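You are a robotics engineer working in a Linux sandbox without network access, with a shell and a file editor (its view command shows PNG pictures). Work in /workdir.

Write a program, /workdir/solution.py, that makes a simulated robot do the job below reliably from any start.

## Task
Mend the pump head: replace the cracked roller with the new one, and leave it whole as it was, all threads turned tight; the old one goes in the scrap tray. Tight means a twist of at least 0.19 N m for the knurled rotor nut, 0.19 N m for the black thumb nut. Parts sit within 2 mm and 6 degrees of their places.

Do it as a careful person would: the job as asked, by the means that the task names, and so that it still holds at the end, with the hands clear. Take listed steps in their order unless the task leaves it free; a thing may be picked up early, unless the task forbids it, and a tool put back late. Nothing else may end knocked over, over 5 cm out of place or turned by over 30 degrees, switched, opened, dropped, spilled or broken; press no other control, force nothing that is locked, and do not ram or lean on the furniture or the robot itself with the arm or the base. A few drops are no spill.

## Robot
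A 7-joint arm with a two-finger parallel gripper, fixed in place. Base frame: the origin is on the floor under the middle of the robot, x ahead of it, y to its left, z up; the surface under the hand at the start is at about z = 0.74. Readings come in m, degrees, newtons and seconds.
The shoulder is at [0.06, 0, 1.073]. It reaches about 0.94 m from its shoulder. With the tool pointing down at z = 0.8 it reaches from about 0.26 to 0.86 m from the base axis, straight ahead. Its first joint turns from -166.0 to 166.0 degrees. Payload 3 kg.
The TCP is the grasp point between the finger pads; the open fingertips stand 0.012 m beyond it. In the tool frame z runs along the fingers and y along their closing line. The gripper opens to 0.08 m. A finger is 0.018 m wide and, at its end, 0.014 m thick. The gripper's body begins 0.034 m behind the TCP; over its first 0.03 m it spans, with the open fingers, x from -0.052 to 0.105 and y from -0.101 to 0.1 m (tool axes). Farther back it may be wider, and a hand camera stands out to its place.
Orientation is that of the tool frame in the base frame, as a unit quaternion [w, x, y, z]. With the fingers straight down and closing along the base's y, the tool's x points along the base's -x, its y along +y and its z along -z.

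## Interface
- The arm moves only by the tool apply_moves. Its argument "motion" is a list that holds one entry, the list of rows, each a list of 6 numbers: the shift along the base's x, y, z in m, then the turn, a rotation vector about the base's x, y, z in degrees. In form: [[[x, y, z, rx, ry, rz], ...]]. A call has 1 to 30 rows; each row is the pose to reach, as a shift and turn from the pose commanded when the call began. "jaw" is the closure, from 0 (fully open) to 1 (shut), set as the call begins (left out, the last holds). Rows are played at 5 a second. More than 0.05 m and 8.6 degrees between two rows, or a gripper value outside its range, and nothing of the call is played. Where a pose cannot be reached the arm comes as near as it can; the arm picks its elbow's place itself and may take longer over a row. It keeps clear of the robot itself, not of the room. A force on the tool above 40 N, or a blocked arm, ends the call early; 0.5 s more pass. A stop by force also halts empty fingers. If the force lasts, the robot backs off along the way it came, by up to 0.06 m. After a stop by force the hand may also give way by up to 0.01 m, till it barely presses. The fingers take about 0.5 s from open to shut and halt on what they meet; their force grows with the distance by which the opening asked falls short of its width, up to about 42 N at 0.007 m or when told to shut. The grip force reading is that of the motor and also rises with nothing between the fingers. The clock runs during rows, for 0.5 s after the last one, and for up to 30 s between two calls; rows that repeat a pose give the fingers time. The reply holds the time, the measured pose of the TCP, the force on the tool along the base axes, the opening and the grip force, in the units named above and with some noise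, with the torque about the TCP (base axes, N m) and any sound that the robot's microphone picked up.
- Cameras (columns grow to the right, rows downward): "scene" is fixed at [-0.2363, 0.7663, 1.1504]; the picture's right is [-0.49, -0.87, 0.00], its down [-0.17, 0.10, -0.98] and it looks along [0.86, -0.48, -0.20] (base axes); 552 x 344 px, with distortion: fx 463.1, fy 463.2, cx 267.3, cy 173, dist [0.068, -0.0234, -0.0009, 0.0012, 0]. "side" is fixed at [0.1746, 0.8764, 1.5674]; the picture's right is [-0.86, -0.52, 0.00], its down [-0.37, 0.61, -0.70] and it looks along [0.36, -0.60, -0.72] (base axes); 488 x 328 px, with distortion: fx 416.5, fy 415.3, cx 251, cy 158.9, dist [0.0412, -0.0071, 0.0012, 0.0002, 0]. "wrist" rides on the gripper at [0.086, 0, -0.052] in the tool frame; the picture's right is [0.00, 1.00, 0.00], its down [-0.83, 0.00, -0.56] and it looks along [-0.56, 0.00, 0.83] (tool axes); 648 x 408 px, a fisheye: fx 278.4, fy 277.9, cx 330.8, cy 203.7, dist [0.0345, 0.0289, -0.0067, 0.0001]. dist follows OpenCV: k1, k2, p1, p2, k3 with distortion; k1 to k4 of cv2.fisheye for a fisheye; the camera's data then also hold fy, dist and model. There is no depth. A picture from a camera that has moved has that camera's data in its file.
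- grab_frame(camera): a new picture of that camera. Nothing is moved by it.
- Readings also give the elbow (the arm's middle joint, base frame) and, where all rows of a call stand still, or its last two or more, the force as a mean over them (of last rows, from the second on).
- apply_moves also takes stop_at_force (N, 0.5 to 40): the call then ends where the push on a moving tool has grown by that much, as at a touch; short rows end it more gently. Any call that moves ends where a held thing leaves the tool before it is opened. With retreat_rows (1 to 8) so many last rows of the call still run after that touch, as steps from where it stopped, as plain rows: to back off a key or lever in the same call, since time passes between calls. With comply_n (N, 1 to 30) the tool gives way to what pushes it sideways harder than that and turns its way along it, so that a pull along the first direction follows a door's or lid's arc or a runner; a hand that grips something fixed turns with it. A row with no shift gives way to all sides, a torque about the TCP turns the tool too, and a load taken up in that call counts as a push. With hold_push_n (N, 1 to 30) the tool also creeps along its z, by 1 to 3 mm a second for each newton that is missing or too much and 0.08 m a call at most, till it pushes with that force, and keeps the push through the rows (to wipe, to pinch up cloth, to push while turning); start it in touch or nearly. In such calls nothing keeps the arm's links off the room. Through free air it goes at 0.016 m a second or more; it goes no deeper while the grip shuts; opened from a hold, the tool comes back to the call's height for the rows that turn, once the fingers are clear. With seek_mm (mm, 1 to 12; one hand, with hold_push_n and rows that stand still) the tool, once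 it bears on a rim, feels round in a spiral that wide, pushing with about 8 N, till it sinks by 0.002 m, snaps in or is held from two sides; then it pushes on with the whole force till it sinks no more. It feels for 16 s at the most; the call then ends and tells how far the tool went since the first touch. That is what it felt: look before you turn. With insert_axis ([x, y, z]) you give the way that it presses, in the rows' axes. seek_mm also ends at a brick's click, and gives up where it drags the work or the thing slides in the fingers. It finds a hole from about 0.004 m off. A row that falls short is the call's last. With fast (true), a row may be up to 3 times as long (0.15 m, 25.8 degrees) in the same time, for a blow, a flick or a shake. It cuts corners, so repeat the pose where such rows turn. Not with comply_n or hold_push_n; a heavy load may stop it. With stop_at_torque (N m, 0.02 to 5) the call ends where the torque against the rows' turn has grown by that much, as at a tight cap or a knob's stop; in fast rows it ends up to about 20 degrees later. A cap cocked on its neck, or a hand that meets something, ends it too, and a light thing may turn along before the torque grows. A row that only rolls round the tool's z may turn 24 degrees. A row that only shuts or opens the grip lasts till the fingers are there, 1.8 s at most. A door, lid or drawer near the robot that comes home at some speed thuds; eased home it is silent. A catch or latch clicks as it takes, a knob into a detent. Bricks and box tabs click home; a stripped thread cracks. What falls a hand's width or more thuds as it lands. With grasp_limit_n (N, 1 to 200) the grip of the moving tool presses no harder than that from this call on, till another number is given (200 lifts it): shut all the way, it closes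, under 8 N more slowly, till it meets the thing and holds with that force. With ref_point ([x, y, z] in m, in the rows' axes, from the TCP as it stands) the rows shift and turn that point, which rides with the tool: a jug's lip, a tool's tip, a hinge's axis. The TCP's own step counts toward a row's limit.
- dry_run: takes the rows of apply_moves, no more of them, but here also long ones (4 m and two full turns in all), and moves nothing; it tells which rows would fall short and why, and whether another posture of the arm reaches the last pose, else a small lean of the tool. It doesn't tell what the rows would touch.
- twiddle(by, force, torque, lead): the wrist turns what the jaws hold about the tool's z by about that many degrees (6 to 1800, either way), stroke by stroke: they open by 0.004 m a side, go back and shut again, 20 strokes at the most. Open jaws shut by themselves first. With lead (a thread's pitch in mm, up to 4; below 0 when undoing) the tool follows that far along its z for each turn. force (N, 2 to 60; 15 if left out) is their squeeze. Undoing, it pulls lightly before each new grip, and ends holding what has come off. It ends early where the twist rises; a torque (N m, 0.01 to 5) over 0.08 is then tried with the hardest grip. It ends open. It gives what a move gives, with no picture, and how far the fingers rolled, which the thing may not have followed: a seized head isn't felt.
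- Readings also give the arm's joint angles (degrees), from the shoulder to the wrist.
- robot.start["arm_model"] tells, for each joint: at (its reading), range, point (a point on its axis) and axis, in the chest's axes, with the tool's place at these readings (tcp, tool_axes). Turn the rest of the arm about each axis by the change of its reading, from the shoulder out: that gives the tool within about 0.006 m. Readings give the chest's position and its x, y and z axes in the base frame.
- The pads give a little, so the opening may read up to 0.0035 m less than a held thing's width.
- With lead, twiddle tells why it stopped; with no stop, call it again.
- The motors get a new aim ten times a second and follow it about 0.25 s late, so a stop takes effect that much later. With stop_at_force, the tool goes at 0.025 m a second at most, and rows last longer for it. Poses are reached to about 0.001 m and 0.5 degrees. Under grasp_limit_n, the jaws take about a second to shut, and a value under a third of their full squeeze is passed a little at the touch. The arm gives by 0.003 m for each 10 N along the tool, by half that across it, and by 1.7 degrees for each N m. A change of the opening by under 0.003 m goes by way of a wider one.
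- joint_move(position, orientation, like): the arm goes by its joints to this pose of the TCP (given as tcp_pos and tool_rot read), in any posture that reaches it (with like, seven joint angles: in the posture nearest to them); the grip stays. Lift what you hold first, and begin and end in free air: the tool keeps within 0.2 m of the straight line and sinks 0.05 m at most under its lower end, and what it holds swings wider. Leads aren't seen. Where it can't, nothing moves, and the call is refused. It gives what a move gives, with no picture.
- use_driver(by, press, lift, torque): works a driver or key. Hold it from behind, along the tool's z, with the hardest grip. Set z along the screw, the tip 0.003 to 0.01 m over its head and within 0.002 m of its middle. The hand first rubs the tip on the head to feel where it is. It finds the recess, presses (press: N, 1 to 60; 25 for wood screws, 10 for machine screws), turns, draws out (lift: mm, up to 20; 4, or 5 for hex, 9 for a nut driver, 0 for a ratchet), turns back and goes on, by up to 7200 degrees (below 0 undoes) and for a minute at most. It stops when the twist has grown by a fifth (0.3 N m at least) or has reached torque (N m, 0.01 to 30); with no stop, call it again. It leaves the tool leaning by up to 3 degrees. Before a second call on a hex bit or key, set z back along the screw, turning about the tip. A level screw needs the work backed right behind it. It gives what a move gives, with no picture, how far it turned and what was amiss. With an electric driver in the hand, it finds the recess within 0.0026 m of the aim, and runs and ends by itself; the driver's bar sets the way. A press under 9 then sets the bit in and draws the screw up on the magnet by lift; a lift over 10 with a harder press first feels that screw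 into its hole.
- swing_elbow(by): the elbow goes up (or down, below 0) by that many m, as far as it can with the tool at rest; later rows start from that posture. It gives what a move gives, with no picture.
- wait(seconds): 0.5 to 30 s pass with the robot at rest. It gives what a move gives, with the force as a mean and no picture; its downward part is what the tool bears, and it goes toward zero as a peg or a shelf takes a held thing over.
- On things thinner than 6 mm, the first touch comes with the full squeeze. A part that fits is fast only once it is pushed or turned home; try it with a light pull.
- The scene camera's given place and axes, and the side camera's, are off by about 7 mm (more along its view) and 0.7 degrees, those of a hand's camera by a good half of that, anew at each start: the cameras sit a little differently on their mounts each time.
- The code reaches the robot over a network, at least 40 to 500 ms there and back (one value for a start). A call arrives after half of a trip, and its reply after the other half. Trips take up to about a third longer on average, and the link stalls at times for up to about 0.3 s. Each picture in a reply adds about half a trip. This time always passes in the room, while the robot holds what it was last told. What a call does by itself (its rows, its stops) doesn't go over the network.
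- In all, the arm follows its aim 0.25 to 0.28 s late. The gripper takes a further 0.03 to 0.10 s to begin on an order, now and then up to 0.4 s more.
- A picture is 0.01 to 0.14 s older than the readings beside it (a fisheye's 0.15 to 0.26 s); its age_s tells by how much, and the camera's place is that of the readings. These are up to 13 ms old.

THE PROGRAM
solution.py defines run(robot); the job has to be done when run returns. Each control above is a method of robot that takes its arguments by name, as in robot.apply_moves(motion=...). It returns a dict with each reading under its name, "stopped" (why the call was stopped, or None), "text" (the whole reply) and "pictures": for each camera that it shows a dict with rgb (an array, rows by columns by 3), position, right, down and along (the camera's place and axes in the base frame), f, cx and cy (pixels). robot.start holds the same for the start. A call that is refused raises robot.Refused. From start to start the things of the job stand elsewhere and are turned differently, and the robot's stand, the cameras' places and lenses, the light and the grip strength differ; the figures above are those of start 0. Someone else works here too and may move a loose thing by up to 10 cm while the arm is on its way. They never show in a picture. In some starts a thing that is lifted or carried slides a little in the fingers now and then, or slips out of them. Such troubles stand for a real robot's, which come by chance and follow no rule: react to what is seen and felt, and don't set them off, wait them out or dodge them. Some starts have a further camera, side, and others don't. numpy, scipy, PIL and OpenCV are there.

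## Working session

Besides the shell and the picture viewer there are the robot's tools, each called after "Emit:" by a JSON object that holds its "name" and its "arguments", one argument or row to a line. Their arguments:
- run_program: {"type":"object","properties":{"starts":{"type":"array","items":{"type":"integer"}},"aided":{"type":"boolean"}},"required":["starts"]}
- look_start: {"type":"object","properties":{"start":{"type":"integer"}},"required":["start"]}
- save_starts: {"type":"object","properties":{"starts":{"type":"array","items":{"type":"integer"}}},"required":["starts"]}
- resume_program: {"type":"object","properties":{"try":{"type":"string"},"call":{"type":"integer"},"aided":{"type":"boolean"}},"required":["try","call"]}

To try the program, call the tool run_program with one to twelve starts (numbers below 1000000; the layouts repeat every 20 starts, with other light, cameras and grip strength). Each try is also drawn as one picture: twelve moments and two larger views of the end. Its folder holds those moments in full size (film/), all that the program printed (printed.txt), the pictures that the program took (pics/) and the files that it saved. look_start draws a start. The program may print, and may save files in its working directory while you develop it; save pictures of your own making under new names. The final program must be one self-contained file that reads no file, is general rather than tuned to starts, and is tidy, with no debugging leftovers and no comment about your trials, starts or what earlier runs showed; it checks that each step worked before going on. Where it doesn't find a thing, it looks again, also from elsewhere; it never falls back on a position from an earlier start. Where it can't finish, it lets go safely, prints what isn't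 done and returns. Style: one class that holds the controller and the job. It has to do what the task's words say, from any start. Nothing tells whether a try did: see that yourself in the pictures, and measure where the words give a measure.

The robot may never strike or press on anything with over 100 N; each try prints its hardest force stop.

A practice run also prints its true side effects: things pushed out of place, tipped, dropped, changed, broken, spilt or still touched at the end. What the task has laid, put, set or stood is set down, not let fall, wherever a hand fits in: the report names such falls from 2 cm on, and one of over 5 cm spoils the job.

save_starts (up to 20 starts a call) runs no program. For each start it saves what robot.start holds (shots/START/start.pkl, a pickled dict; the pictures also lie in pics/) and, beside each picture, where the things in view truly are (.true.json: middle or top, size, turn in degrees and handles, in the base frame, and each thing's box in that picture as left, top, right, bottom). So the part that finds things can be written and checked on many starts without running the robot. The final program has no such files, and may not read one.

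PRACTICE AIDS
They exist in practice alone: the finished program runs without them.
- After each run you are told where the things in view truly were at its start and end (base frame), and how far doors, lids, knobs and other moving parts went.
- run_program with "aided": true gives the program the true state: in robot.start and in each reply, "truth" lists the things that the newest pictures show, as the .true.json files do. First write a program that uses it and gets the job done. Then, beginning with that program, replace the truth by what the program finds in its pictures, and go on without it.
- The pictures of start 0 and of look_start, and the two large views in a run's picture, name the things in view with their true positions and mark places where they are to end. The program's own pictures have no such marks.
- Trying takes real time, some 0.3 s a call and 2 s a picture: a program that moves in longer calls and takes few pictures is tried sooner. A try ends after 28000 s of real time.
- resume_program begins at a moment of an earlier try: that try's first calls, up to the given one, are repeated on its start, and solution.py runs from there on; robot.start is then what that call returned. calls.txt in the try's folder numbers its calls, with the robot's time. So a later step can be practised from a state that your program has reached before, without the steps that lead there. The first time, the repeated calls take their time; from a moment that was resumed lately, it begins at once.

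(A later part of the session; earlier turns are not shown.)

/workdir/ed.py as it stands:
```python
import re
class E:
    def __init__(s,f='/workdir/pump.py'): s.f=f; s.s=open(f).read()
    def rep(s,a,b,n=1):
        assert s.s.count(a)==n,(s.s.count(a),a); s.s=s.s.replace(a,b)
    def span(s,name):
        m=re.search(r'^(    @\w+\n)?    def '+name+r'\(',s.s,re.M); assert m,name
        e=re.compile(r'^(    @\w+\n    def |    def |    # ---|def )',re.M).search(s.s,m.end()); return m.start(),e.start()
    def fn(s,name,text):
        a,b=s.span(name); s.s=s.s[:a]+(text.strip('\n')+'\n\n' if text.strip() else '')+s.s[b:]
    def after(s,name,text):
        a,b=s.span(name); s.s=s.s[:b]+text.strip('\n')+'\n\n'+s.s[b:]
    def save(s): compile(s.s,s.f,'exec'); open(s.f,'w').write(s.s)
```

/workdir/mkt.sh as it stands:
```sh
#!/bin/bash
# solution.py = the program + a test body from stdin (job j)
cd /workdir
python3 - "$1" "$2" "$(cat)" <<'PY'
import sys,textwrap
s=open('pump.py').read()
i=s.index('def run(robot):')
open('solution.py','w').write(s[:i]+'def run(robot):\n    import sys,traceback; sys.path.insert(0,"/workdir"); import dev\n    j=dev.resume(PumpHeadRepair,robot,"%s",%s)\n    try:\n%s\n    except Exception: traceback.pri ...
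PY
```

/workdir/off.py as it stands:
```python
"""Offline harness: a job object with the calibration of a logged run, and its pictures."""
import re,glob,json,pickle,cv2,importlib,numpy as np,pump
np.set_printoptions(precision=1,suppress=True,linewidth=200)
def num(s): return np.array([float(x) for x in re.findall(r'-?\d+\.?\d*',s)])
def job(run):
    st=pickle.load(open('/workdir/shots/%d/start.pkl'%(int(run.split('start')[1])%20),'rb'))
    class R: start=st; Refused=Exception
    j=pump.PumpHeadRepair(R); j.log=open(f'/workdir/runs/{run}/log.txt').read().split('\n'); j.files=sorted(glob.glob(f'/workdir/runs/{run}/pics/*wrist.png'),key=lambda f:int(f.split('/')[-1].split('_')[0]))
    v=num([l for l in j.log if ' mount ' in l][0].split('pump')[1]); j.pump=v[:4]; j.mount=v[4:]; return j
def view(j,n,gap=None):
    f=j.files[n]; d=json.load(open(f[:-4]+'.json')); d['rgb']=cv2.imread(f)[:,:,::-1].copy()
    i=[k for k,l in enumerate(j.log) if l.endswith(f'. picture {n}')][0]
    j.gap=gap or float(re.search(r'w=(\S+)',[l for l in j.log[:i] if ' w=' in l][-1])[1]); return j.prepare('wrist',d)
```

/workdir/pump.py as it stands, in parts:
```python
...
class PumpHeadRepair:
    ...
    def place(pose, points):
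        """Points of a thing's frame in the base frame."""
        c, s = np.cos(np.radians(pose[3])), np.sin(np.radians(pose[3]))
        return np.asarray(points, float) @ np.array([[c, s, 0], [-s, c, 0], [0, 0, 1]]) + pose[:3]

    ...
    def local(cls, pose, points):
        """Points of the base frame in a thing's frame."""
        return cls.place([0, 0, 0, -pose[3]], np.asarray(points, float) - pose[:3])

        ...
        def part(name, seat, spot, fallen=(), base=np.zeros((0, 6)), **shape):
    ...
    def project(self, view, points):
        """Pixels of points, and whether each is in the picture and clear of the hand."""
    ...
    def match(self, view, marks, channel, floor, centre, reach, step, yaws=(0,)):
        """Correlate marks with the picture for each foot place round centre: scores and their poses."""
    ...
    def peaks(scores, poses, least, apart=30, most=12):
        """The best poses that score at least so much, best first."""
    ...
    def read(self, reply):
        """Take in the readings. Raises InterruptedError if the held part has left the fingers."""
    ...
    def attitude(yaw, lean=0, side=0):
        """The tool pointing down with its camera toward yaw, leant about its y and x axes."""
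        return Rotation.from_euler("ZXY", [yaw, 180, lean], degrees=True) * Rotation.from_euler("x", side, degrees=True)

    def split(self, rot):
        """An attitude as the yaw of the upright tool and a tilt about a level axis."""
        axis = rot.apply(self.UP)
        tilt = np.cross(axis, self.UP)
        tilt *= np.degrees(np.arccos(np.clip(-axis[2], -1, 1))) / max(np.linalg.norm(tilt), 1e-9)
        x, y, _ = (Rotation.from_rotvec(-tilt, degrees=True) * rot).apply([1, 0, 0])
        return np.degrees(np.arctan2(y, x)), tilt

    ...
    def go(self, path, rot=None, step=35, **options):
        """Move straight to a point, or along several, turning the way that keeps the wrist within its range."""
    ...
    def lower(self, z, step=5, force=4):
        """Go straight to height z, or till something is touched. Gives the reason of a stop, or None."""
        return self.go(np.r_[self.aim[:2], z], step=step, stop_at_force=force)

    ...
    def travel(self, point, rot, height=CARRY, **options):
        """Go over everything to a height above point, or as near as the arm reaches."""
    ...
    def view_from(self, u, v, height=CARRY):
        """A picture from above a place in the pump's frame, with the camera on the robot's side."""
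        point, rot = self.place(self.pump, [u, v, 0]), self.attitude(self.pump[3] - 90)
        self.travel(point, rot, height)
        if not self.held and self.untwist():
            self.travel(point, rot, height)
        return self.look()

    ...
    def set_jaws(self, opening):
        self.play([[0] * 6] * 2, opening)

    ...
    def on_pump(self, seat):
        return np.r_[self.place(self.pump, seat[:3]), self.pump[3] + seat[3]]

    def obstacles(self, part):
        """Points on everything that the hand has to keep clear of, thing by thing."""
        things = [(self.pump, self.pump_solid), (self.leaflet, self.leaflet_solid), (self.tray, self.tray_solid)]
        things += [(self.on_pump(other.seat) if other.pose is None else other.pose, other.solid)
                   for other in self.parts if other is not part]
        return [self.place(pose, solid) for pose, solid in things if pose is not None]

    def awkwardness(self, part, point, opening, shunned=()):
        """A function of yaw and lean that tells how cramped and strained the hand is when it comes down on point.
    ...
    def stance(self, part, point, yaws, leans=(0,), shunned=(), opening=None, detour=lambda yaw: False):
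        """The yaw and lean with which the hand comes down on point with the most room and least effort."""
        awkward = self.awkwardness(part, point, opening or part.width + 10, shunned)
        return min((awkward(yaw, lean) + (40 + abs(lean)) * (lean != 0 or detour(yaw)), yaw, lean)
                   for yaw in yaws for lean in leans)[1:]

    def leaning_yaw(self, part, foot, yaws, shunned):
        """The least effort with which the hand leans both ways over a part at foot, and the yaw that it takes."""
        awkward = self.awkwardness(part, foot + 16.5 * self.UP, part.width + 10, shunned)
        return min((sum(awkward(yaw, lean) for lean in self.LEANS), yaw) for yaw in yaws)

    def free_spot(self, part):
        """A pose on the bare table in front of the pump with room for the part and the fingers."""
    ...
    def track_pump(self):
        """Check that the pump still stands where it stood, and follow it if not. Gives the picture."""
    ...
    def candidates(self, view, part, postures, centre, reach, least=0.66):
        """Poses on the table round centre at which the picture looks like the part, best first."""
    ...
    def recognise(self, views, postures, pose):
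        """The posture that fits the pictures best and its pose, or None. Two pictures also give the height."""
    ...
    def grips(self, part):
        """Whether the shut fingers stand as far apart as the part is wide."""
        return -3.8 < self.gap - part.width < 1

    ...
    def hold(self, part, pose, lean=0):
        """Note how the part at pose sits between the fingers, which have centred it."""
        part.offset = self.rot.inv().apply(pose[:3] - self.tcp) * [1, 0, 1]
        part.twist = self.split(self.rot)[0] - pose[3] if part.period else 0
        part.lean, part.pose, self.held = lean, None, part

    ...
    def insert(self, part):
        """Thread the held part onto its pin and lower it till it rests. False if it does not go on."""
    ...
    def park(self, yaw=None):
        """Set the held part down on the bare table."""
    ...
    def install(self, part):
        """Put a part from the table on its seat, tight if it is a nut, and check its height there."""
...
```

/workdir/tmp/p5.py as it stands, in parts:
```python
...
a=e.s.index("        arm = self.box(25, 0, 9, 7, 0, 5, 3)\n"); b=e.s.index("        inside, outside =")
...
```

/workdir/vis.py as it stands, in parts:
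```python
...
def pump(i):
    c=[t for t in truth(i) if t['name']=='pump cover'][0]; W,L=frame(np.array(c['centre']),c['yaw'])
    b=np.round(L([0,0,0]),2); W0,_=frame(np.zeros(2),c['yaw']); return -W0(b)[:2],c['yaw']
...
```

Emit:
{"name": "resume_program", "arguments": {
  "try": "036_start170",
  "call": 521,
  "aided": true
}}

```text
start 170: the program ran to its end; ended at 949 s after 25 calls; force stops 0; side effects: rp base was pushed out of place; picture: runs/037_start170/film.png
truly, at the start (base frame, m): roller middle [0.598, 0.429, 0.831], turned -45.0 degrees; roller middle [0.555, 0.417, 0.831], turned -45.0 degrees; roller middle [0.457, 0.357, 0.753], turned -73.0 degrees; rotor plate middle [0.584, 0.414, 0.853], turned -45.0 degrees; pump cover middle [0.58, 0.41, 0.899], turned -45.0 degrees; nylon spacer middle [0.531, 0.459, 0.897], turned -45.0 degrees; nylon spacer middle [0.629, 0.361, 0.897], turned -45.0 degrees; knurled rotor nut middle [0.58, 0.41, 0.868], turned -45.0 degrees; black thumb nut middle [0.531, 0.459, 0.907], turned -45.0 degrees; black thumb nut middle [0.629, 0.361, 0.907], turned -45.0 degrees; cracked roller middle [0.587, 0.385, 0.831], turned -45.0 degrees; scrap top [0.79, 0.222, 0.744], turned -67.0 degrees
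truly, at the end (base frame, m): roller middle [0.667, 0.357, 0.831], turned -45.0 degrees; roller middle [0.624, 0.344, 0.831], turned -44.0 degrees; roller middle [0.458, 0.362, 0.753], turned -76.0 degrees; rotor plate middle [0.582, 0.154, 0.748], turned -90.0 degrees; pump cover middle [0.296, 0.39, 0.751], turned -45.0 degrees; nylon spacer middle [0.482, 0.161, 0.744], turned -45.0 degrees; nylon spacer middle [0.529, 0.112, 0.744], turned -45.0 degrees; knurled rotor nut middle [0.426, 0.32, 0.746], turned 23.0 degrees; black thumb nut middle [0.383, 0.264, 0.746], turned 124.0 degrees; black thumb nut middle [0.431, 0.212, 0.746], turned 42.0 degrees; cracked roller middle [0.634, 0.098, 0.753], turned 151.0 degrees; scrap top [0.79, 0.222, 0.744], turned -67.0 degrees; scrap tray middle [0.79, 0.222, 0.751], turned -67.0 degrees; roller pump middle [0.649, 0.338, 0.826], turned -44.0 degrees
begin [ 126. -225.  215.] [0.0, 0.5, -0.6] [('roller pump', array([ 1., -0., 86.]))]
15 rows [ 54.  -5. 214.] [0.2, 0.7, 0.5] [('roller pump', array([ 1., -0., 86.]))]
30 rows [ 53.  -5. 126.] [0.4, -0.7, -0.2] [('roller pump', array([ 1., -0., 86.]))]
8 rows [ 53.  -4. 111.] [0.6, -0.1, 0.1] [('roller pump', array([ 1., -0., 86.]))]
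2 rows [ 53.  -5. 112.] [-0.7, 0.6, 1.1] [('roller pump', array([ 1., -0., 86.]))]
2 rows [ 53.  -5. 112.] [-0.3, -0.1, -0.6] [('roller pump', array([ 1., -0., 86.]))]
7 rows [ 54.  -5. 127.] [-1.0, 0.8, 0.9] [('roller pump', array([ 1., -0., 86.]))]
7 rows [ 52.  -5. 221.] [-0.1, -0.4, -0.1] [('roller pump', array([100.,  -1.,  86.]))]
18 rows [ 261. -199.   67.] [-0.7, 0.6, -0.4] [('roller pump', array([100.,  -1.,  86.]))]
9 rows [ 261. -199.   34.] [0.0, 0.3, 0.1] [('roller pump', array([100.,  -1.,  86.]))]
20 rows [ 260. -200.   28.] [0.2, 0.7, -0.2] [('roller pump', array([100.,  -1.,  86.]))]
2 rows [ 260. -200.   28.] [-0.2, 0.2, 0.7] [('roller pump', array([100.,  -1.,  86.]))]
9 rows [ 258. -201.  215.] [-0.3, 0.0, -0.6] [('roller pump', array([100.,  -1.,  86.]))]
```

```bash
cd /workdir; for r in 177 178; do awk '/X DROP cracked/{on=1} on&&/picture|candidates|recognise|> approach|> find_|< find_|< fetch|< grasp|< stand/{print} /! remove/{on=0}' runs/036_start$r/log.txt | sed -E 's/ +/ /g; s/ cpu.*//; s/cracked roller/cr/; s/^ [0-9]+ [0-9.]+ //' | cut -c1-110 | sed -n '8,44p' | tr '\n' ';'; echo; echo; done
```

```text
. picture 74;< candidates cr = ();. picture 75;< candidates cr = ();. picture 76;< candidates cr = ([752.1 279.7 739.9 299.4]);< candidates cr = ([753.6 282.7 739.9 329.4]);. picture 77;< candidates cr = ([570.6 53.2 739.9 269.4], [747.6 275.2 739.9 269.4]);< candidates cr = ([570.6 53.2 739.9 269.4]);< candidates cr = ([747.6 275.2 739.9 269.4]);. picture 78;< candidates cr = ([ 449.1 -200.3 739.9 269.4], [746.1 278.2 739.9 269.4]);< candidates cr = ();< candidates cr = ([752.1 275.2 739.9 269.4]);. picture 79;< candidates cr = ();. picture 80;< candidates cr = ([753.6 282.7 739.9 314.4], [534.6 77.2 739.9 434.4], [ 456.6 -222.8 739.9 269.4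]);< candidates cr = ([750.6 281.2 739.9 344.4]);< candidates cr = ([539.1 75.7 739.9 434.4]);< candidates cr = ();. picture 81;< candidates cr = ();. picture 82;< candidates cr = ([ 449.1 -177.8 739.9 269.4]);< candidates cr = ();. picture 83;< candidates cr = ();. picture 84;< candidates cr = ([ 396.6 -183.8 739.9 269.4], [ 435.6 -176.3 739.9 269.4]);< candidates cr = ();< candidates cr = ();. picture 85;< candidates cr = ();. picture 86;< candidates cr = ();

. picture 69;< candidates cr = ([403.2 611.8 739.3 0.3]);< recognise = (lying, [405.3 612. 739.3 100.6]);. picture 70;. picture 71;< recognise = None;< recognise = None;. picture 72;< candidates cr = ([403.2 611.8 739.3 0.3]);< recognise = None;. picture 73;< candidates cr = ([405.1 622.3 739.3 90.3], [-47.9 379.3 739.3 0.3], [-53.9 595.3 739.3 90.3]);< candidates cr = ();< candidates cr = ();< candidates cr = ([-53.9 595.3 739.3 90.3]);. picture 74;< candidates cr = ([400.6 613.3 739.3 15.3]);< recognise = None;. picture 75;< candidates cr = ([-46.4 370.3 739.3 0.3]);< recognise = None;. picture 76;< candidates cr = ([-308.9 566.8 739.3 0.3], [400.6 619.3 739.3 135.3]);< candidates cr = ();< candidates cr = ();. picture 77;< candidates cr = ();. picture 78;< candidates cr = ([403.6 611.8 739.3 0.3]);< recognise = None;. picture 79;< candidates cr = ([403.6 611.8 739.3 0.3], [-44.9 553.3 739.3 0.3]);< candidates cr = ();< candidates cr = ([-44.9 553.3 739.3 0.3]);. picture 80;< candidates cr = ([400.6 614.8 739.3 0.3]);< recognise = None;
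```

```bash
cd /workdir && python3 - <<'P'
import off,cv2,numpy as np
ims=[]
for run,ns,at in (('036_start177',(76,78,83),[451,-224,740.]),('036_start178',(69,71,74),[402,612,750.])):
    j=off.job(run); p=j.old_roller; row=[]
    for n in ns:
        v=off.view(j,n); q=j.project(v,np.array([at]))[0][0].astype(int)
        sc=[j.match(v,x.marks,p.channel,p.floor,[*at[:2],j.pump[2]],8,1.5,np.arange(0,x.period or 1,15))[0].max() for x in p.postures[:2]]
        print(run,n,np.round(sc,2).tolist(),j.recognise([v],p.postures,np.r_[at[:2],j.pump[2],0]) is not None)
        im=np.pad(v['rgb'],((70,70),(70,70),(0,0)))[q[1]:q[1]+140,q[0]:q[0]+140].astype(np.uint8); row.append(cv2.resize(im,(380,380),interpolation=cv2.INTER_CUBIC))
    ims.append(np.hstack(row))
cv2.imwrite('tmp/a.png',np.vstack(ims)[:,:,::-1])
P
```

```text
036_start177 76 [0.0, 0.35] True
036_start177 78 [0.58, 0.65] True
036_start177 83 [0.0, 0.49] True
036_start178 69 [0.93, 0.93] False
036_start178 71 [0.91, 0.87] False
036_start178 74 [0.93, 0.93] False
```

View /workdir/tmp/a.png

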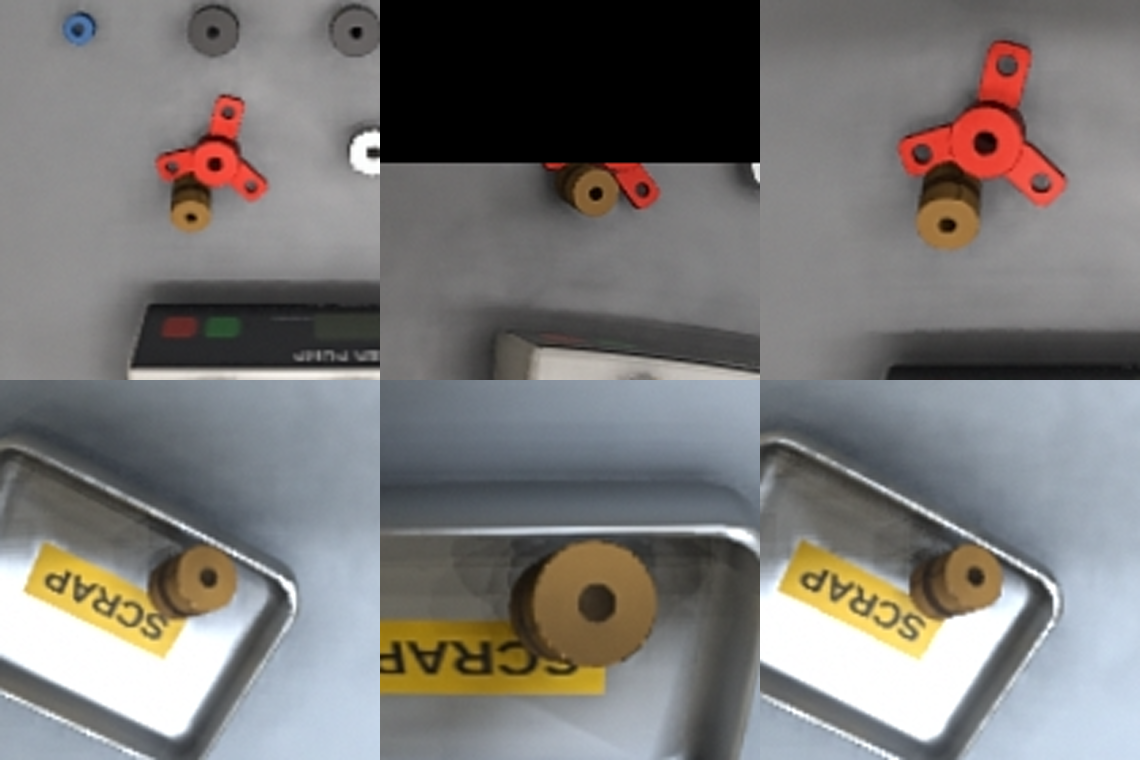

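```bash
cd /workdir && cp pump.py old/pump_v10.py && python3 - <<'P'
from ed import E
e=E()
e.rep('''    # Colour channels, as weights on red, green and blue.
''','''    # Colour channels, as weights on red, green and blue. Of several rows, the weakest response counts.
''')
e.rep('''    ORANGE = np.array([1, -1.2, 0.2])
''','''    BROWN = np.array([[1, -1.2, 0.2], [-0.05, 0.3, -0.25]])
''')
e.rep('channel=self.ORANGE','channel=self.BROWN')
e.rep('''        image = cv2.GaussianBlur((view["log"] @ channel).astype(np.float32), (0, 0), 0.7)
''','''        image = cv2.GaussianBlur((view["log"] @ np.atleast_2d(channel).T).min(2).astype(np.float32), (0, 0), 0.7)
''')
e.fn('fetch','''
    def lift_out(self, part):
        """Raise what the fingers grip, stepping aside where it catches under something. False if it stays fast."""
        things, height = np.vstack(self.obstacles(part)), self.tcp[2] + 80
        for _ in range(4):
            if not self.lower(height, step=4, force=7):
                return True
            away = min(self.tcp - things, key=np.linalg.norm) * [1, 1, 0]
            self.go(self.aim - 3 * self.UP + 4 * away / np.linalg.norm(away), step=2, stop_at_force=4)
        return False

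    def handle(self, part, middle, shunned):
        """Where and at which yaws to grip a fallen part: round its middle, but the plate by its freest arm."""
        if part is not self.plate:
            return middle, self.pump[3] + self.YAWS
        u, v, _ = self.local(self.pump, middle)
        hub = self.peaks(*self.match(self.view_from(u, v + 50), part.marks, part.channel, part.floor, middle, 12, 1.5,
                                     range(0, 120, 5)), 0, most=1)[0]
        tips = {yaw: self.place([*hub[:3], yaw], [28, 0, 0]) for yaw in hub[3] + np.arange(0, 360, 120)}
        _, yaw = min((self.awkwardness(part, tip + 10 * self.UP, self.ARM_GAP, shunned)(yaw + turn, 0), yaw)
                     for yaw, tip in tips.items() for turn in (0, 180))
        return tips[yaw], (yaw, yaw + 180)

    def fetch(self, part, middle, yaws, shunned):
        """Grip a fallen part at middle, however it lies, and set it down on the open table, if that works."""
        point = middle + 5 * self.UP
        opening = self.ARM_GAP if part is self.plate else np.hypot(part.width, part.top) + 6
        yaw, lean = self.stance(part, point, yaws, (0, -15, 15, -30, 30, 45), shunned, opening)
        part.spot = self.OPEN_TABLE
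        part.home = self.free_spot(part)
        _, axis = self.leaning_yaw(part, part.home[:3], self.pump[3] + self.YAWS, shunned)
        shunned.append((yaw, lean))
        self.travel(point, self.attitude(yaw, lean), opening=opening)
        if self.lower(point[2], step=3, force=3):
            self.go(self.aim + self.UP)
        if self.tcp[2] > middle[2] + self.FINGERTIP + min(part.top / 2, 8) + 1:
            return False
        self.set_jaws(0)
        if self.gap < 5 or not self.lift_out(part):
            self.lower(point[2], step=3, force=3)
            self.set_jaws(opening)
            return False
        shunned.clear()
        self.hold(part, np.r_[self.tcp - (part.radius + 16) * self.UP, 0], lean)
        # A lying part, gripped by its sides or by its ends, comes to lie along the way that the hand will lean.
        yaws = axis + np.array((0, 180) if self.grips(part) else (90, 270))
        self.park(self.stance(part, part.home[:3] + 16.5 * self.UP, yaws, (lean,))[0])
        return True
''')
e.rep('''                if middle is None or self.fetch(part, middle, self.pump[3] + self.YAWS, shunned):
''','''                if middle is None or self.fetch(part, *self.handle(part, middle, shunned), shunned):
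''')
e.rep('''    ROLL_RANGE = (-200, 100)
''','''    ARM_GAP = 26           # the opening of the fingers round an arm of the rotor plate
    ROLL_RANGE = (-200, 100)
''')
e.save()
P
awk 'length>120' pump.py; cat > tmp/e24.py <<'P'
import sys; sys.path.insert(0,'/workdir')
import off,numpy as np,glob,re
# the cracked roller's match score, old channel against new, at true sightings and at other places
OLD=np.array([1,-1.2,0.2])
for f in sorted(glob.glob('/workdir/runs/0[23]*/log.txt')):
    run=f.split('/')[-2]; L=open(f).read().split('\n')
    if not any(' mount ' in l for l in L): continue
    ks=[k for k,l in enumerate(L) if re.search(r'< candidates cracked roller = \(\[',l) and 'recognise' in L[k+1]]
    if not ks: continue
    j=off.job(run); p=j.old_roller; out=[]
    for k in ks[:4]:
        n=int([l for l in L[:k] if '. picture' in l][-1].split()[-1])
        try: v=off.view(j,n)
        except Exception as e: continue
        g=off.num(L[k].split('= (')[1].split(']')[0])[:4]
        out.append('/'.join('%.2f'%max(j.match(v,x.marks,ch,p.floor,g,8,1.5,np.arange(0,x.period or 1,15))[0].max() for x in p.postures[:2]) for ch in (OLD,p.channel)))
    print(run,out)
j=off.job('036_start177'); p=j.old_roller
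for n in (76,78,80,83): print(n,[j.local(j.pump,c[:3]).round() for c in j.candidates(off.view(j,n),p,p.postures,j.pump,480)])
P
python3 tmp/e24.py
```

```text
025_start111 ['0.93/0.90']
025_start114 ['0.21/0.41', '0.94/0.87', '0.94/0.87', '0.95/0.87']
025_start115 ['0.96/0.92', '0.96/0.92']
025_start120 ['0.96/0.89', '0.96/0.91']
025_start123 ['0.96/0.88', '0.95/0.88', '0.95/0.89', '0.97/0.89']
025_start129 ['0.23/0.37', '0.96/0.90', '0.96/0.89', '0.96/0.91']
029_start142 ['0.91/0.84', '0.96/0.88', '0.96/0.90']
029_start146 ['0.96/0.94', '0.96/0.95']
030_start150 ['0.27/0.37']
030_start151 ['0.38/0.54', '0.40/0.56', '0.41/0.55', '0.40/0.56']
030_start154 ['0.96/0.90', '0.96/0.90', '0.96/0.91', '0.96/0.91']
030_start155 ['0.48/0.53', '0.48/0.54', '0.50/0.55', '0.51/0.55']
032_start151 ['0.37/0.55']
032_start155 ['0.47/0.50', '0.51/0.55', '0.54/0.58', '0.54/0.57']
033_start161 ['0.93/0.84', '0.95/0.85', '0.94/0.84', '0.97/0.91']
033_start162 ['0.96/0.91']
033_start165 ['0.94/0.83', '0.92/0.75', '0.92/0.75', '0.92/0.75']
036_start170 ['0.96/0.90']
036_start171 ['0.93/0.82', '0.95/0.91']
036_start172 ['0.95/0.86', '0.95/0.87', '0.95/0.89']
036_start174 ['0.96/0.91', '0.96/0.92', '0.96/0.92', '0.96/0.92']
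036_start175 ['0.91/0.69', '0.93/0.72']
036_start176 ['0.91/0.79']
036_start178 ['0.93/0.87', '0.93/0.88', '0.93/0.84', '0.79/0.79']
76 [array([  53., -148.,    0.]), array([-238.,  -24.,    0.]), array([-450.,  151.,    0.])]
78 [array([  51., -148.,    0.]), array([-240.,  -18.,    0.]), array([-446.,  145.,    0.])]
80 [array([-243.,  -17.,    0.]), array([-454.,  153.,    0.]), array([-248.,  -66.,    0.])]
83 [array([  53., -147.,    0.]), array([-224.,  -32.,    0.]), array([-429.,  133.,    0.]), array([-186., -218.,    0.]), array([-248.,  -63.,    0.]), array([-248.,  -14.,    0.])]
```

```bash
cd /workdir && sed -i 's/\[-0.05, 0.3, -0.25\]/[-0.1, 0.7, -0.6]/' pump.py && python3 tmp/e24.py | cut -c1-150
```

```text
025_start111 ['0.93/0.94']
025_start114 ['0.21/0.30', '0.94/0.95', '0.94/0.95', '0.95/0.95']
025_start115 ['0.96/0.96', '0.96/0.96']
025_start120 ['0.96/0.97', '0.96/0.97']
025_start123 ['0.96/0.97', '0.95/0.96', '0.95/0.96', '0.97/0.97']
025_start129 ['0.23/0.25', '0.96/0.96', '0.96/0.96', '0.96/0.96']
029_start142 ['0.91/0.92', '0.96/0.97', '0.96/0.97']
029_start146 ['0.96/0.96', '0.96/0.96']
030_start150 ['0.27/0.33']
030_start151 ['0.38/0.44', '0.40/0.48', '0.41/0.45', '0.40/0.47']
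030_start154 ['0.96/0.97', '0.96/0.96', '0.96/0.97', '0.96/0.97']
030_start155 ['0.48/0.48', '0.48/0.50', '0.50/0.51', '0.51/0.53']
032_start151 ['0.37/0.46']
032_start155 ['0.47/0.49', '0.51/0.53', '0.54/0.56', '0.54/0.55']
033_start161 ['0.93/0.94', '0.95/0.95', '0.94/0.95', '0.97/0.97']
033_start162 ['0.96/0.98']
033_start165 ['0.94/0.93', '0.92/0.92', '0.92/0.92', '0.92/0.91']
036_start170 ['0.96/0.97']
036_start171 ['0.93/0.93', '0.95/0.95']
036_start172 ['0.95/0.95', '0.95/0.96', '0.95/0.97']
036_start174 ['0.96/0.96', '0.96/0.96', '0.96/0.96', '0.96/0.96']
036_start175 ['0.91/0.91', '0.93/0.93']
036_start176 ['0.91/0.91']
036_start178 ['0.93/0.93', '0.93/0.93', '0.93/0.92', '0.79/0.79']
76 [array([  53., -148.,    0.]), array([-238.,  -24.,    0.]), array([-450.,  151.,    0.])]
78 [array([  51., -148.,    0.]), array([-242.,  -18.,    0.]), array([-447.,  145.,    0.])]
80 [array([-243.,  -17.,    0.]), array([-248.,  -66.,    0.]), array([-454.,  153.,    0.]), array([  54., -144.,    0.])]
83 [array([  53., -148.,    0.]), array([-224.,  -32.,    0.]), array([-448.,  148.,    0.]), array([-186., -218.,    0.]), array([-424.,  130.,    0.
```

```bash
cd /workdir && grep -n "BROWN" pump.py && sed -i 's/^TRACE=.untwist /TRACE='"'"'lift_out handle untwist /' dev.py && grep -n "^TRACE" dev.py | cut -c1-80 && grep -hE "< find_on_pump rotor plate" runs/036_start167/log.txt runs/033_start150/log.txt runs/033_start166/log.txt | cut -c1-90 && ./mkt.sh 036_start170 518 <<'P'
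import numpy as np
j.old_roller.pose = None
shunned = []
for _ in range(3):
    ok = j.fetch(j.old_roller, *j.handle(j.old_roller, np.array([610.8, 372.2, 842.9]), shunned), shunned)
    print(ok, shunned)
    if ok: break
before = j.pump.copy(); j.track_pump(); print(j.pump - before)
P
```

```text
25:    BROWN = np.array([[1, -1.2, 0.2], [-0.1, 0.7, -0.6]])
199:            "cracked roller", (0, 0, 78), (110, -175), channel=self.BROWN, floor=0.025, **roller(self.YELLOW, None),
38:TRACE='lift_out handle untwist find_by_pump turn_over pump_unmoved fetch stan
 517  865.3    < find_on_pump rotor plate = [506.6 405.2 816.6] cpu 0.8
 534  893.2    < find_on_pump rotor plate = [506.6 405.2 816.6] cpu 0.7
 551  921.7    < find_on_pump rotor plate = [506.6 405.2 816.6] cpu 0.6
 571  956.6    < find_on_pump rotor plate = [505.6 406.3 816.6] cpu 0.7
 590  993.3    < find_on_pump rotor plate = [507.7 406.3 816.6] cpu 0.8
 489  782.6    < find_on_pump rotor plate = [561.2 367.9 816.2] cpu 0.9
 508  819.5    < find_on_pump rotor plate = [560.1 369.  816.2] cpu 0.8
 525  847.3    < find_on_pump rotor plate = [560.1 369.  816.2] cpu 0.8
 544  883.7    < find_on_pump rotor plate = [558.  369.  816.2] cpu 0.9
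 561  911.7    < find_on_pump rotor plate = [558.  369.  816.2] cpu 0.9
 401  704.4    < find_on_pump rotor plate = [578.9 347.8 816.2] cpu 0.9
 418  734.9    < find_on_pump rotor plate = [578.9 347.8 816.2] cpu 0.8
 437  773.5    < find_on_pump rotor plate = [577.8 344.6 819.2] cpu 0.9
 454  804.1    < find_on_pump rotor plate = [577.8 344.6 816.2] cpu 0.9
 471  834.7    < find_on_pump rotor plate = [577.8 344.6 816.2] cpu 0.7
```

Emit:
{"name": "resume_program", "arguments": {
  "try": "036_start170",
  "call": 518,
  "aided": true
}}

```text
start 170: the program ran to its end; ended at 955 s after 19 calls; force stops 0; side effects: none; picture: runs/038_start170/film.png
truly, at the start (base frame, m): roller middle [0.598, 0.429, 0.831], turned -45.0 degrees; roller middle [0.555, 0.417, 0.831], turned -45.0 degrees; roller middle [0.457, 0.357, 0.753], turned -73.0 degrees; rotor plate middle [0.584, 0.414, 0.853], turned -45.0 degrees; pump cover middle [0.58, 0.41, 0.899], turned -45.0 degrees; nylon spacer middle [0.531, 0.459, 0.897], turned -45.0 degrees; nylon spacer middle [0.629, 0.361, 0.897], turned -45.0 degrees; knurled rotor nut middle [0.58, 0.41, 0.868], turned -45.0 degrees; black thumb nut middle [0.531, 0.459, 0.907], turned -45.0 degrees; black thumb nut middle [0.629, 0.361, 0.907], turned -45.0 degrees; cracked roller middle [0.587, 0.385, 0.831], turned -45.0 degrees; scrap top [0.79, 0.222, 0.744], turned -67.0 degrees
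truly, at the end (base frame, m): 
True []
[0. 0. 0. 0.]
```

```bash
cd /workdir && sed -E 's/ +/ /g' runs/038_start170/log.txt | grep -vE "picture|wait" | cut -c1-130 | head -32; ./mkt.sh 036_start167 517 <<'P'
import numpy as np
j.plate.pose = j.on_pump(j.plate.seat); j.first_views = []
shunned = []
for _ in range(4):
    ok = j.fetch(j.plate, *j.handle(j.plate, np.array([506.6, 405.2, 816.6]), shunned), shunned)
    print(ok, shunned)
    if ok: break
if ok: j.install(j.plate)
P
```

```text
 0 0.0 > handle cracked roller [610.8 372.2 842.9] ()
 0 0.0 < handle cracked roller = ([610.8 372.2 842.9], arr) cpu 0.0
 0 0.0 > fetch cracked roller [610.8 372.2 842.9] arr ()
 0 0.0 < stance cracked roller = (330.00, 15) cpu 0.0
 0 0.0 > free_spot cracked roller
 1 911.3 . apply 11 [ 126.8 -225.6 213.8] j7=-26 F=[0.3 0.7 0.5] Mz=-0.01 w=10.0 
 3 912.5 < free_spot cracked roller = [621.2 84.4 739.7 315. ] cpu 0.1
 4 916.5 . apply 15 {'jaw': np.float64(0.5)} [ 52.4 -4.9 213. ] j7=-92 F=[0.1 0.2 0.5] Mz=-0.03 w=40.0 
 5 923.2 . apply 30 {'stop_at_force': 3} [ 51.5 -4.2 126.2] j7=-87 F=[ 0.3 -0.8 0.3] Mz=0.0 w=40.0 
 6 925.5 . apply 8 {'stop_at_force': 3} [ 50.9 -4. 108.4] j7=-85 F=[-1.5 1.3 0.9] Mz=-0.04 w=40.0 
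 7 926.7 . apply 2 {'jaw': 1.0} [ 51.1 -4. 108.4] j7=-85 F=[-1.9 2.1 -0.3] Mz=0.01 w=21.2 
 7 926.7 > lift_out cracked roller
 8 929.2 . apply 22 {'stop_at_force': 7} [ 51.2 -5.1 135.1] j7=-87 F=[ 0.2 -0.1 -0.1] Mz=0.01 w=21.2 r 9: TOUCH 
 9 930.7 . apply 4 {'stop_at_force': 4} [ 48.2 -5.2 131.9] j7=-87 F=[-0.3 0.7 0.2] Mz=0.02 w=21.2 
 10 934.6 . apply 16 {'stop_at_force': 7} [ 48.7 -4.7 189.5] j7=-90 F=[ 0.2 -0.3 -0.2] Mz=0.0 w=21.2 
 10 934.6 < lift_out cracked roller = True cpu 0.0
 10 934.6 < stance cracked roller = (615.00, 15) cpu 0.0
 10 934.6 > park 615.00
 10 934.6 > carry [621.2 84.4 766.7] rot
 11 935.9 . apply 3 [ 47.5 -5.4 211.6] j7=-92 F=[-0.4 -0.4 0.7] Mz=0.03 w=21.2 
 12 940.1 . apply 18 [ 260.6 -200.5 75.5] j7=-44 F=[ 0.4 -0.4 -0.1] Mz=0.03 w=21.2 
 12 940.1 < carry = None cpu 0.0
 12 940.1 > put_down [621.2 84.4 766.7]
 13 943.0 . apply 11 {'stop_at_force': 4} [ 261.3 -199.3 35.5] j7=-42 F=[-0.3 -0.3 0.1] Mz=-0.02 w=21.2 
 14 946.6 . apply 21 {'stop_at_force': 3} [ 259.9 -199.5 18.3] j7=-41 F=[0.4 0.6 0.7] Mz=-0.01 w=21.2 r 14: TOUCH 
 15 947.9 . apply 2 {'jaw': 0.6} [ 259.9 -199.5 18.3] j7=-41 F=[ 0.1 -0.1 -0.1] Mz=0.01 w=32.2 
 15 947.9 < put_down = True cpu 0.0
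 15 947.9 < park = None cpu 0.0
 15 947.9 < fetch cracked roller = True cpu 0.2
 15 947.9 > track_pump
 16 950.3 . apply 9 [ 259.9 -200.3 214.7] j7=-51 F=[-0.1 0. 0.2] Mz=0.0 w=32.2 
 17 953.2 . apply 11 [ -0.5 0.5 212.7] j7=-0 F=[0.1 0.2 0. ] Mz=0.0 w=32.2 
```

Emit:
{"name": "resume_program", "arguments": {
  "try": "036_start167",
  "call": 517,
  "aided": true
}}

```text
start 167: the program ran to its end; ended at 1059 s after 96 calls; force stops 0; side effects: none; picture: runs/039_start167/film.png
truly, at the start (base frame, m): roller middle [0.563, 0.464, 0.831], turned -45.0 degrees; roller middle [0.519, 0.452, 0.831], turned -45.0 degrees; roller middle [0.274, 0.603, 0.753], turned 174.0 degrees; rotor plate middle [0.548, 0.449, 0.853], turned -45.0 degrees; pump cover middle [0.544, 0.445, 0.899], turned -45.0 degrees; nylon spacer middle [0.496, 0.494, 0.897], turned -45.0 degrees; knurled rotor nut middle [0.544, 0.445, 0.868], turned -45.0 degrees; black thumb nut middle [0.496, 0.494, 0.907], turned -45.0 degrees; black thumb nut middle [0.593, 0.397, 0.907], turned -45.0 degrees; cracked roller middle [0.551, 0.42, 0.831], turned -45.0 degrees; scrap top [0.716, 0.289, 0.744], turned -74.0 degrees; roller pump middle [0.544, 0.445, 0.826], turned -45.0 degrees
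truly, at the end (base frame, m): roller middle [0.563, 0.464, 0.831], turned -45.0 degrees; roller middle [0.519, 0.452, 0.831], turned -45.0 degrees; roller middle [0.552, 0.421, 0.831], turned -122.0 degrees; rotor plate middle [0.549, 0.449, 0.853], turned -45.0 degrees; pump cover middle [0.264, 0.426, 0.751], turned -45.0 degrees; nylon spacer middle [0.45, 0.197, 0.744], turned -44.0 degrees; knurled rotor nut middle [0.39, 0.353, 0.746], turned 17.0 degrees; black thumb nut middle [0.345, 0.294, 0.746], turned 109.0 degrees; black thumb nut middle [0.397, 0.246, 0.746], turned 44.0 degrees; cracked roller middle [0.716, 0.29, 0.757], turned -135.0 degrees; scrap top [0.716, 0.289, 0.744], turned -74.0 degrees; roller pump middle [0.545, 0.446, 0.826], turned -45.0 degrees; spares dish middle [0.389, 0.573, 0.746], turned -39.0 degrees; pump leaflet middle [0.747, 0.623, 0.873], turned -55.0 degrees; scrap tray middle [0.716, 0.289, 0.751], turned -74.0 degrees
True []
```

```bash
cd /workdir && cp pump.py old/pump_v11.py && cp pump.py solution.py && (python3 -m pyflakes solution.py 2>&1 | head); awk 'length>120' solution.py; grep -nE "open\(|import |truth|#" solution.py | grep -v "# ----" | cut -c1-150; python3 - <<'P'
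import re
s=open('/workdir/solution.py').read()
for n in re.findall(r'def (\w+)\(',s):
    if len(re.findall(r'\b'+n+r'\b',s))<2: print('unused',n)
for n in re.findall(r'^    ([A-Z_]+) =',s,re.M):
    if len(re.findall(r'\b'+n+r'\b',s))<2: print('unused',n)
P
cat tmp/chk31.py
```

```text
python3.13: No module named pyflakes
7:from itertools import chain
8:from types import SimpleNamespace
10:import cv2
11:import numpy as np
12:from scipy import ndimage
13:from scipy.optimize import least_squares
14:from scipy.spatial.transform import Rotation
18:    # Colour channels, as weights on red, green and blue. Of several rows, the weakest response counts.
28:    TABLE = 740            # nominal height, refined from the pictures
29:    CARRY = 215            # TCP height over the table that clears the pump
30:    HIGH = 330             # TCP height for wide views
31:    STRETCH = 770          # the longest comfortable distance from the shoulder to the wrist
32:    SPAN = (-480, 420)     # how far the hand works to the left and to the right of the pump
33:    FINGERTIP = 12.3       # beyond the TCP
34:    ARM_GAP = 26           # the opening of the fingers round an arm of the rotor plate
37:    LEANS = (50, -35)      # the farthest that the hand can lean, either way, with its fingertips on the table
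38:    THREAD = 6.5           # turns, of 1 mm each, from a nut's seat to the end of its thread
39:    TIGHT = 0.29           # N m, with a margin over the 0.19 asked
558:        # Boxes of the hand in the tool's frame: x from, x to, |y| from, |y| to, z up to.
578:            # The nearer the point, the less the hand can lean toward the robot before the wrist passes its dead centre.
929:        if self.tcp[2] < point[2] - 1:   # a push leaves the arm's aim deeper than the tool
999:        # The cover would tilt and jam if it felt for its two studs, so it is aimed anew instead.
1107:        # A lying part, gripped by its sides or by its ends, comes to lie along the way that the hand will lean.
1176:                # Unless the part is clearly raised, the table's height is better known than two pictures tell it.
unused __init__
import numpy as np
# (pump xy, yaw), rollers x3, plate, cover, spacers, rotor nut, thumb nuts  -- true end places from the reply
R={
200:((615,446,-45),[(633,464),(589,453),(621,421)],(618,449),(615,445),[(566,494),(664,396)],(615,446),[(566,494),(664,397)]),
201:((545,374,-45),[(563,393),(520,381),(551,349)],(549,378),(545,374),[(594,325)],(545,374),[(496,423),(594,326)]),
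202:((579,338,-45.5),[(598,356),(555,345),(586,313)],(584,341),(580,338),[(531,387),(628,289)],(579,338),[(531,387),(628,289)]),
203:((544,444,-45.5),[(562,463),(519,451),(551,419)],(548,448),(545,445),[(496,493),(593,395)],(544,444),[(496,494),(593,395)]),
204:((599,-220,-90),[(625,-220),(587,-198),(587,-242)],(604,-220),(599,-220),[(599,-151),(600,-290)],(599,-220),[(600,-151),(599,-289)]),
205:((544,446,-44.6),[(562,464),(519,452),(551,420)],(547,449),(544,445),[(494,494),(593,397)],(544,446),[(494,494),(593,397)]),
206:((615,374,-45),[(633,392),(590,380),(622,348)],(619,377),(615,373),[(567,422),(664,324)],(615,374),[(566,422),(664,325)]),
207:((545,445,-44.4),[(563,464),(520,452),(552,420)],(549,449),(546,445),[(496,493),(595,397)],(545,445),[(495,494),(594,397)]),
208:((651,410,-45),[(670,428),(626,417),(658,385)],(655,414),(651,410),[(602,458),(699,361)],(651,410),[(602,459),(700,361)]),
209:((545,446,-45.4),[(563,464),(520,453),(551,421)],(548,450),(546,446),[(496,495),(593,396)],(545,446),[(496,495),(593,397)]),
210:((579,410,-44.5),[(597,428),(554,416),(586,384)],(582,413),(579,409),[(530,458),(628,361)],(579,410),[(530,458),(628,361)]),
211:((120,599,0),[(120,625),(98,586),(142,586)],(120,604),(121,600),[(52,599),(189,599)],(120,599),[(51,599),(189,599)]),
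}
for k,(p,ro,pl,co,sp,rn,tn) in R.items():
    a=np.radians(p[2]);M=np.array([[np.cos(a),np.sin(a)],[-np.sin(a),np.cos(a)]])
    L=lambda q:M@(np.array(q,float)-p[:2])
    pins=[26*np.array([np.cos(t),np.sin(t)]) for t in np.radians([90,210,330])]
    posts=[np.array([69*s,0]) for s in(-1,1)]
    d=lambda q,T:min(np.linalg.norm(L(q)-t) for t in T)
    print(k,'roller',np.round([d(q,pins) for q in ro],1),'plate %.1f cover %.1f'%(d(pl,[np.array([0,5.2])]),d(co,[0])),'spacer',np.round([d(q,posts) for q in sp],1),'nuts',np.round([d(rn,[0])]+[d(q,posts) for q in tn],1))
```

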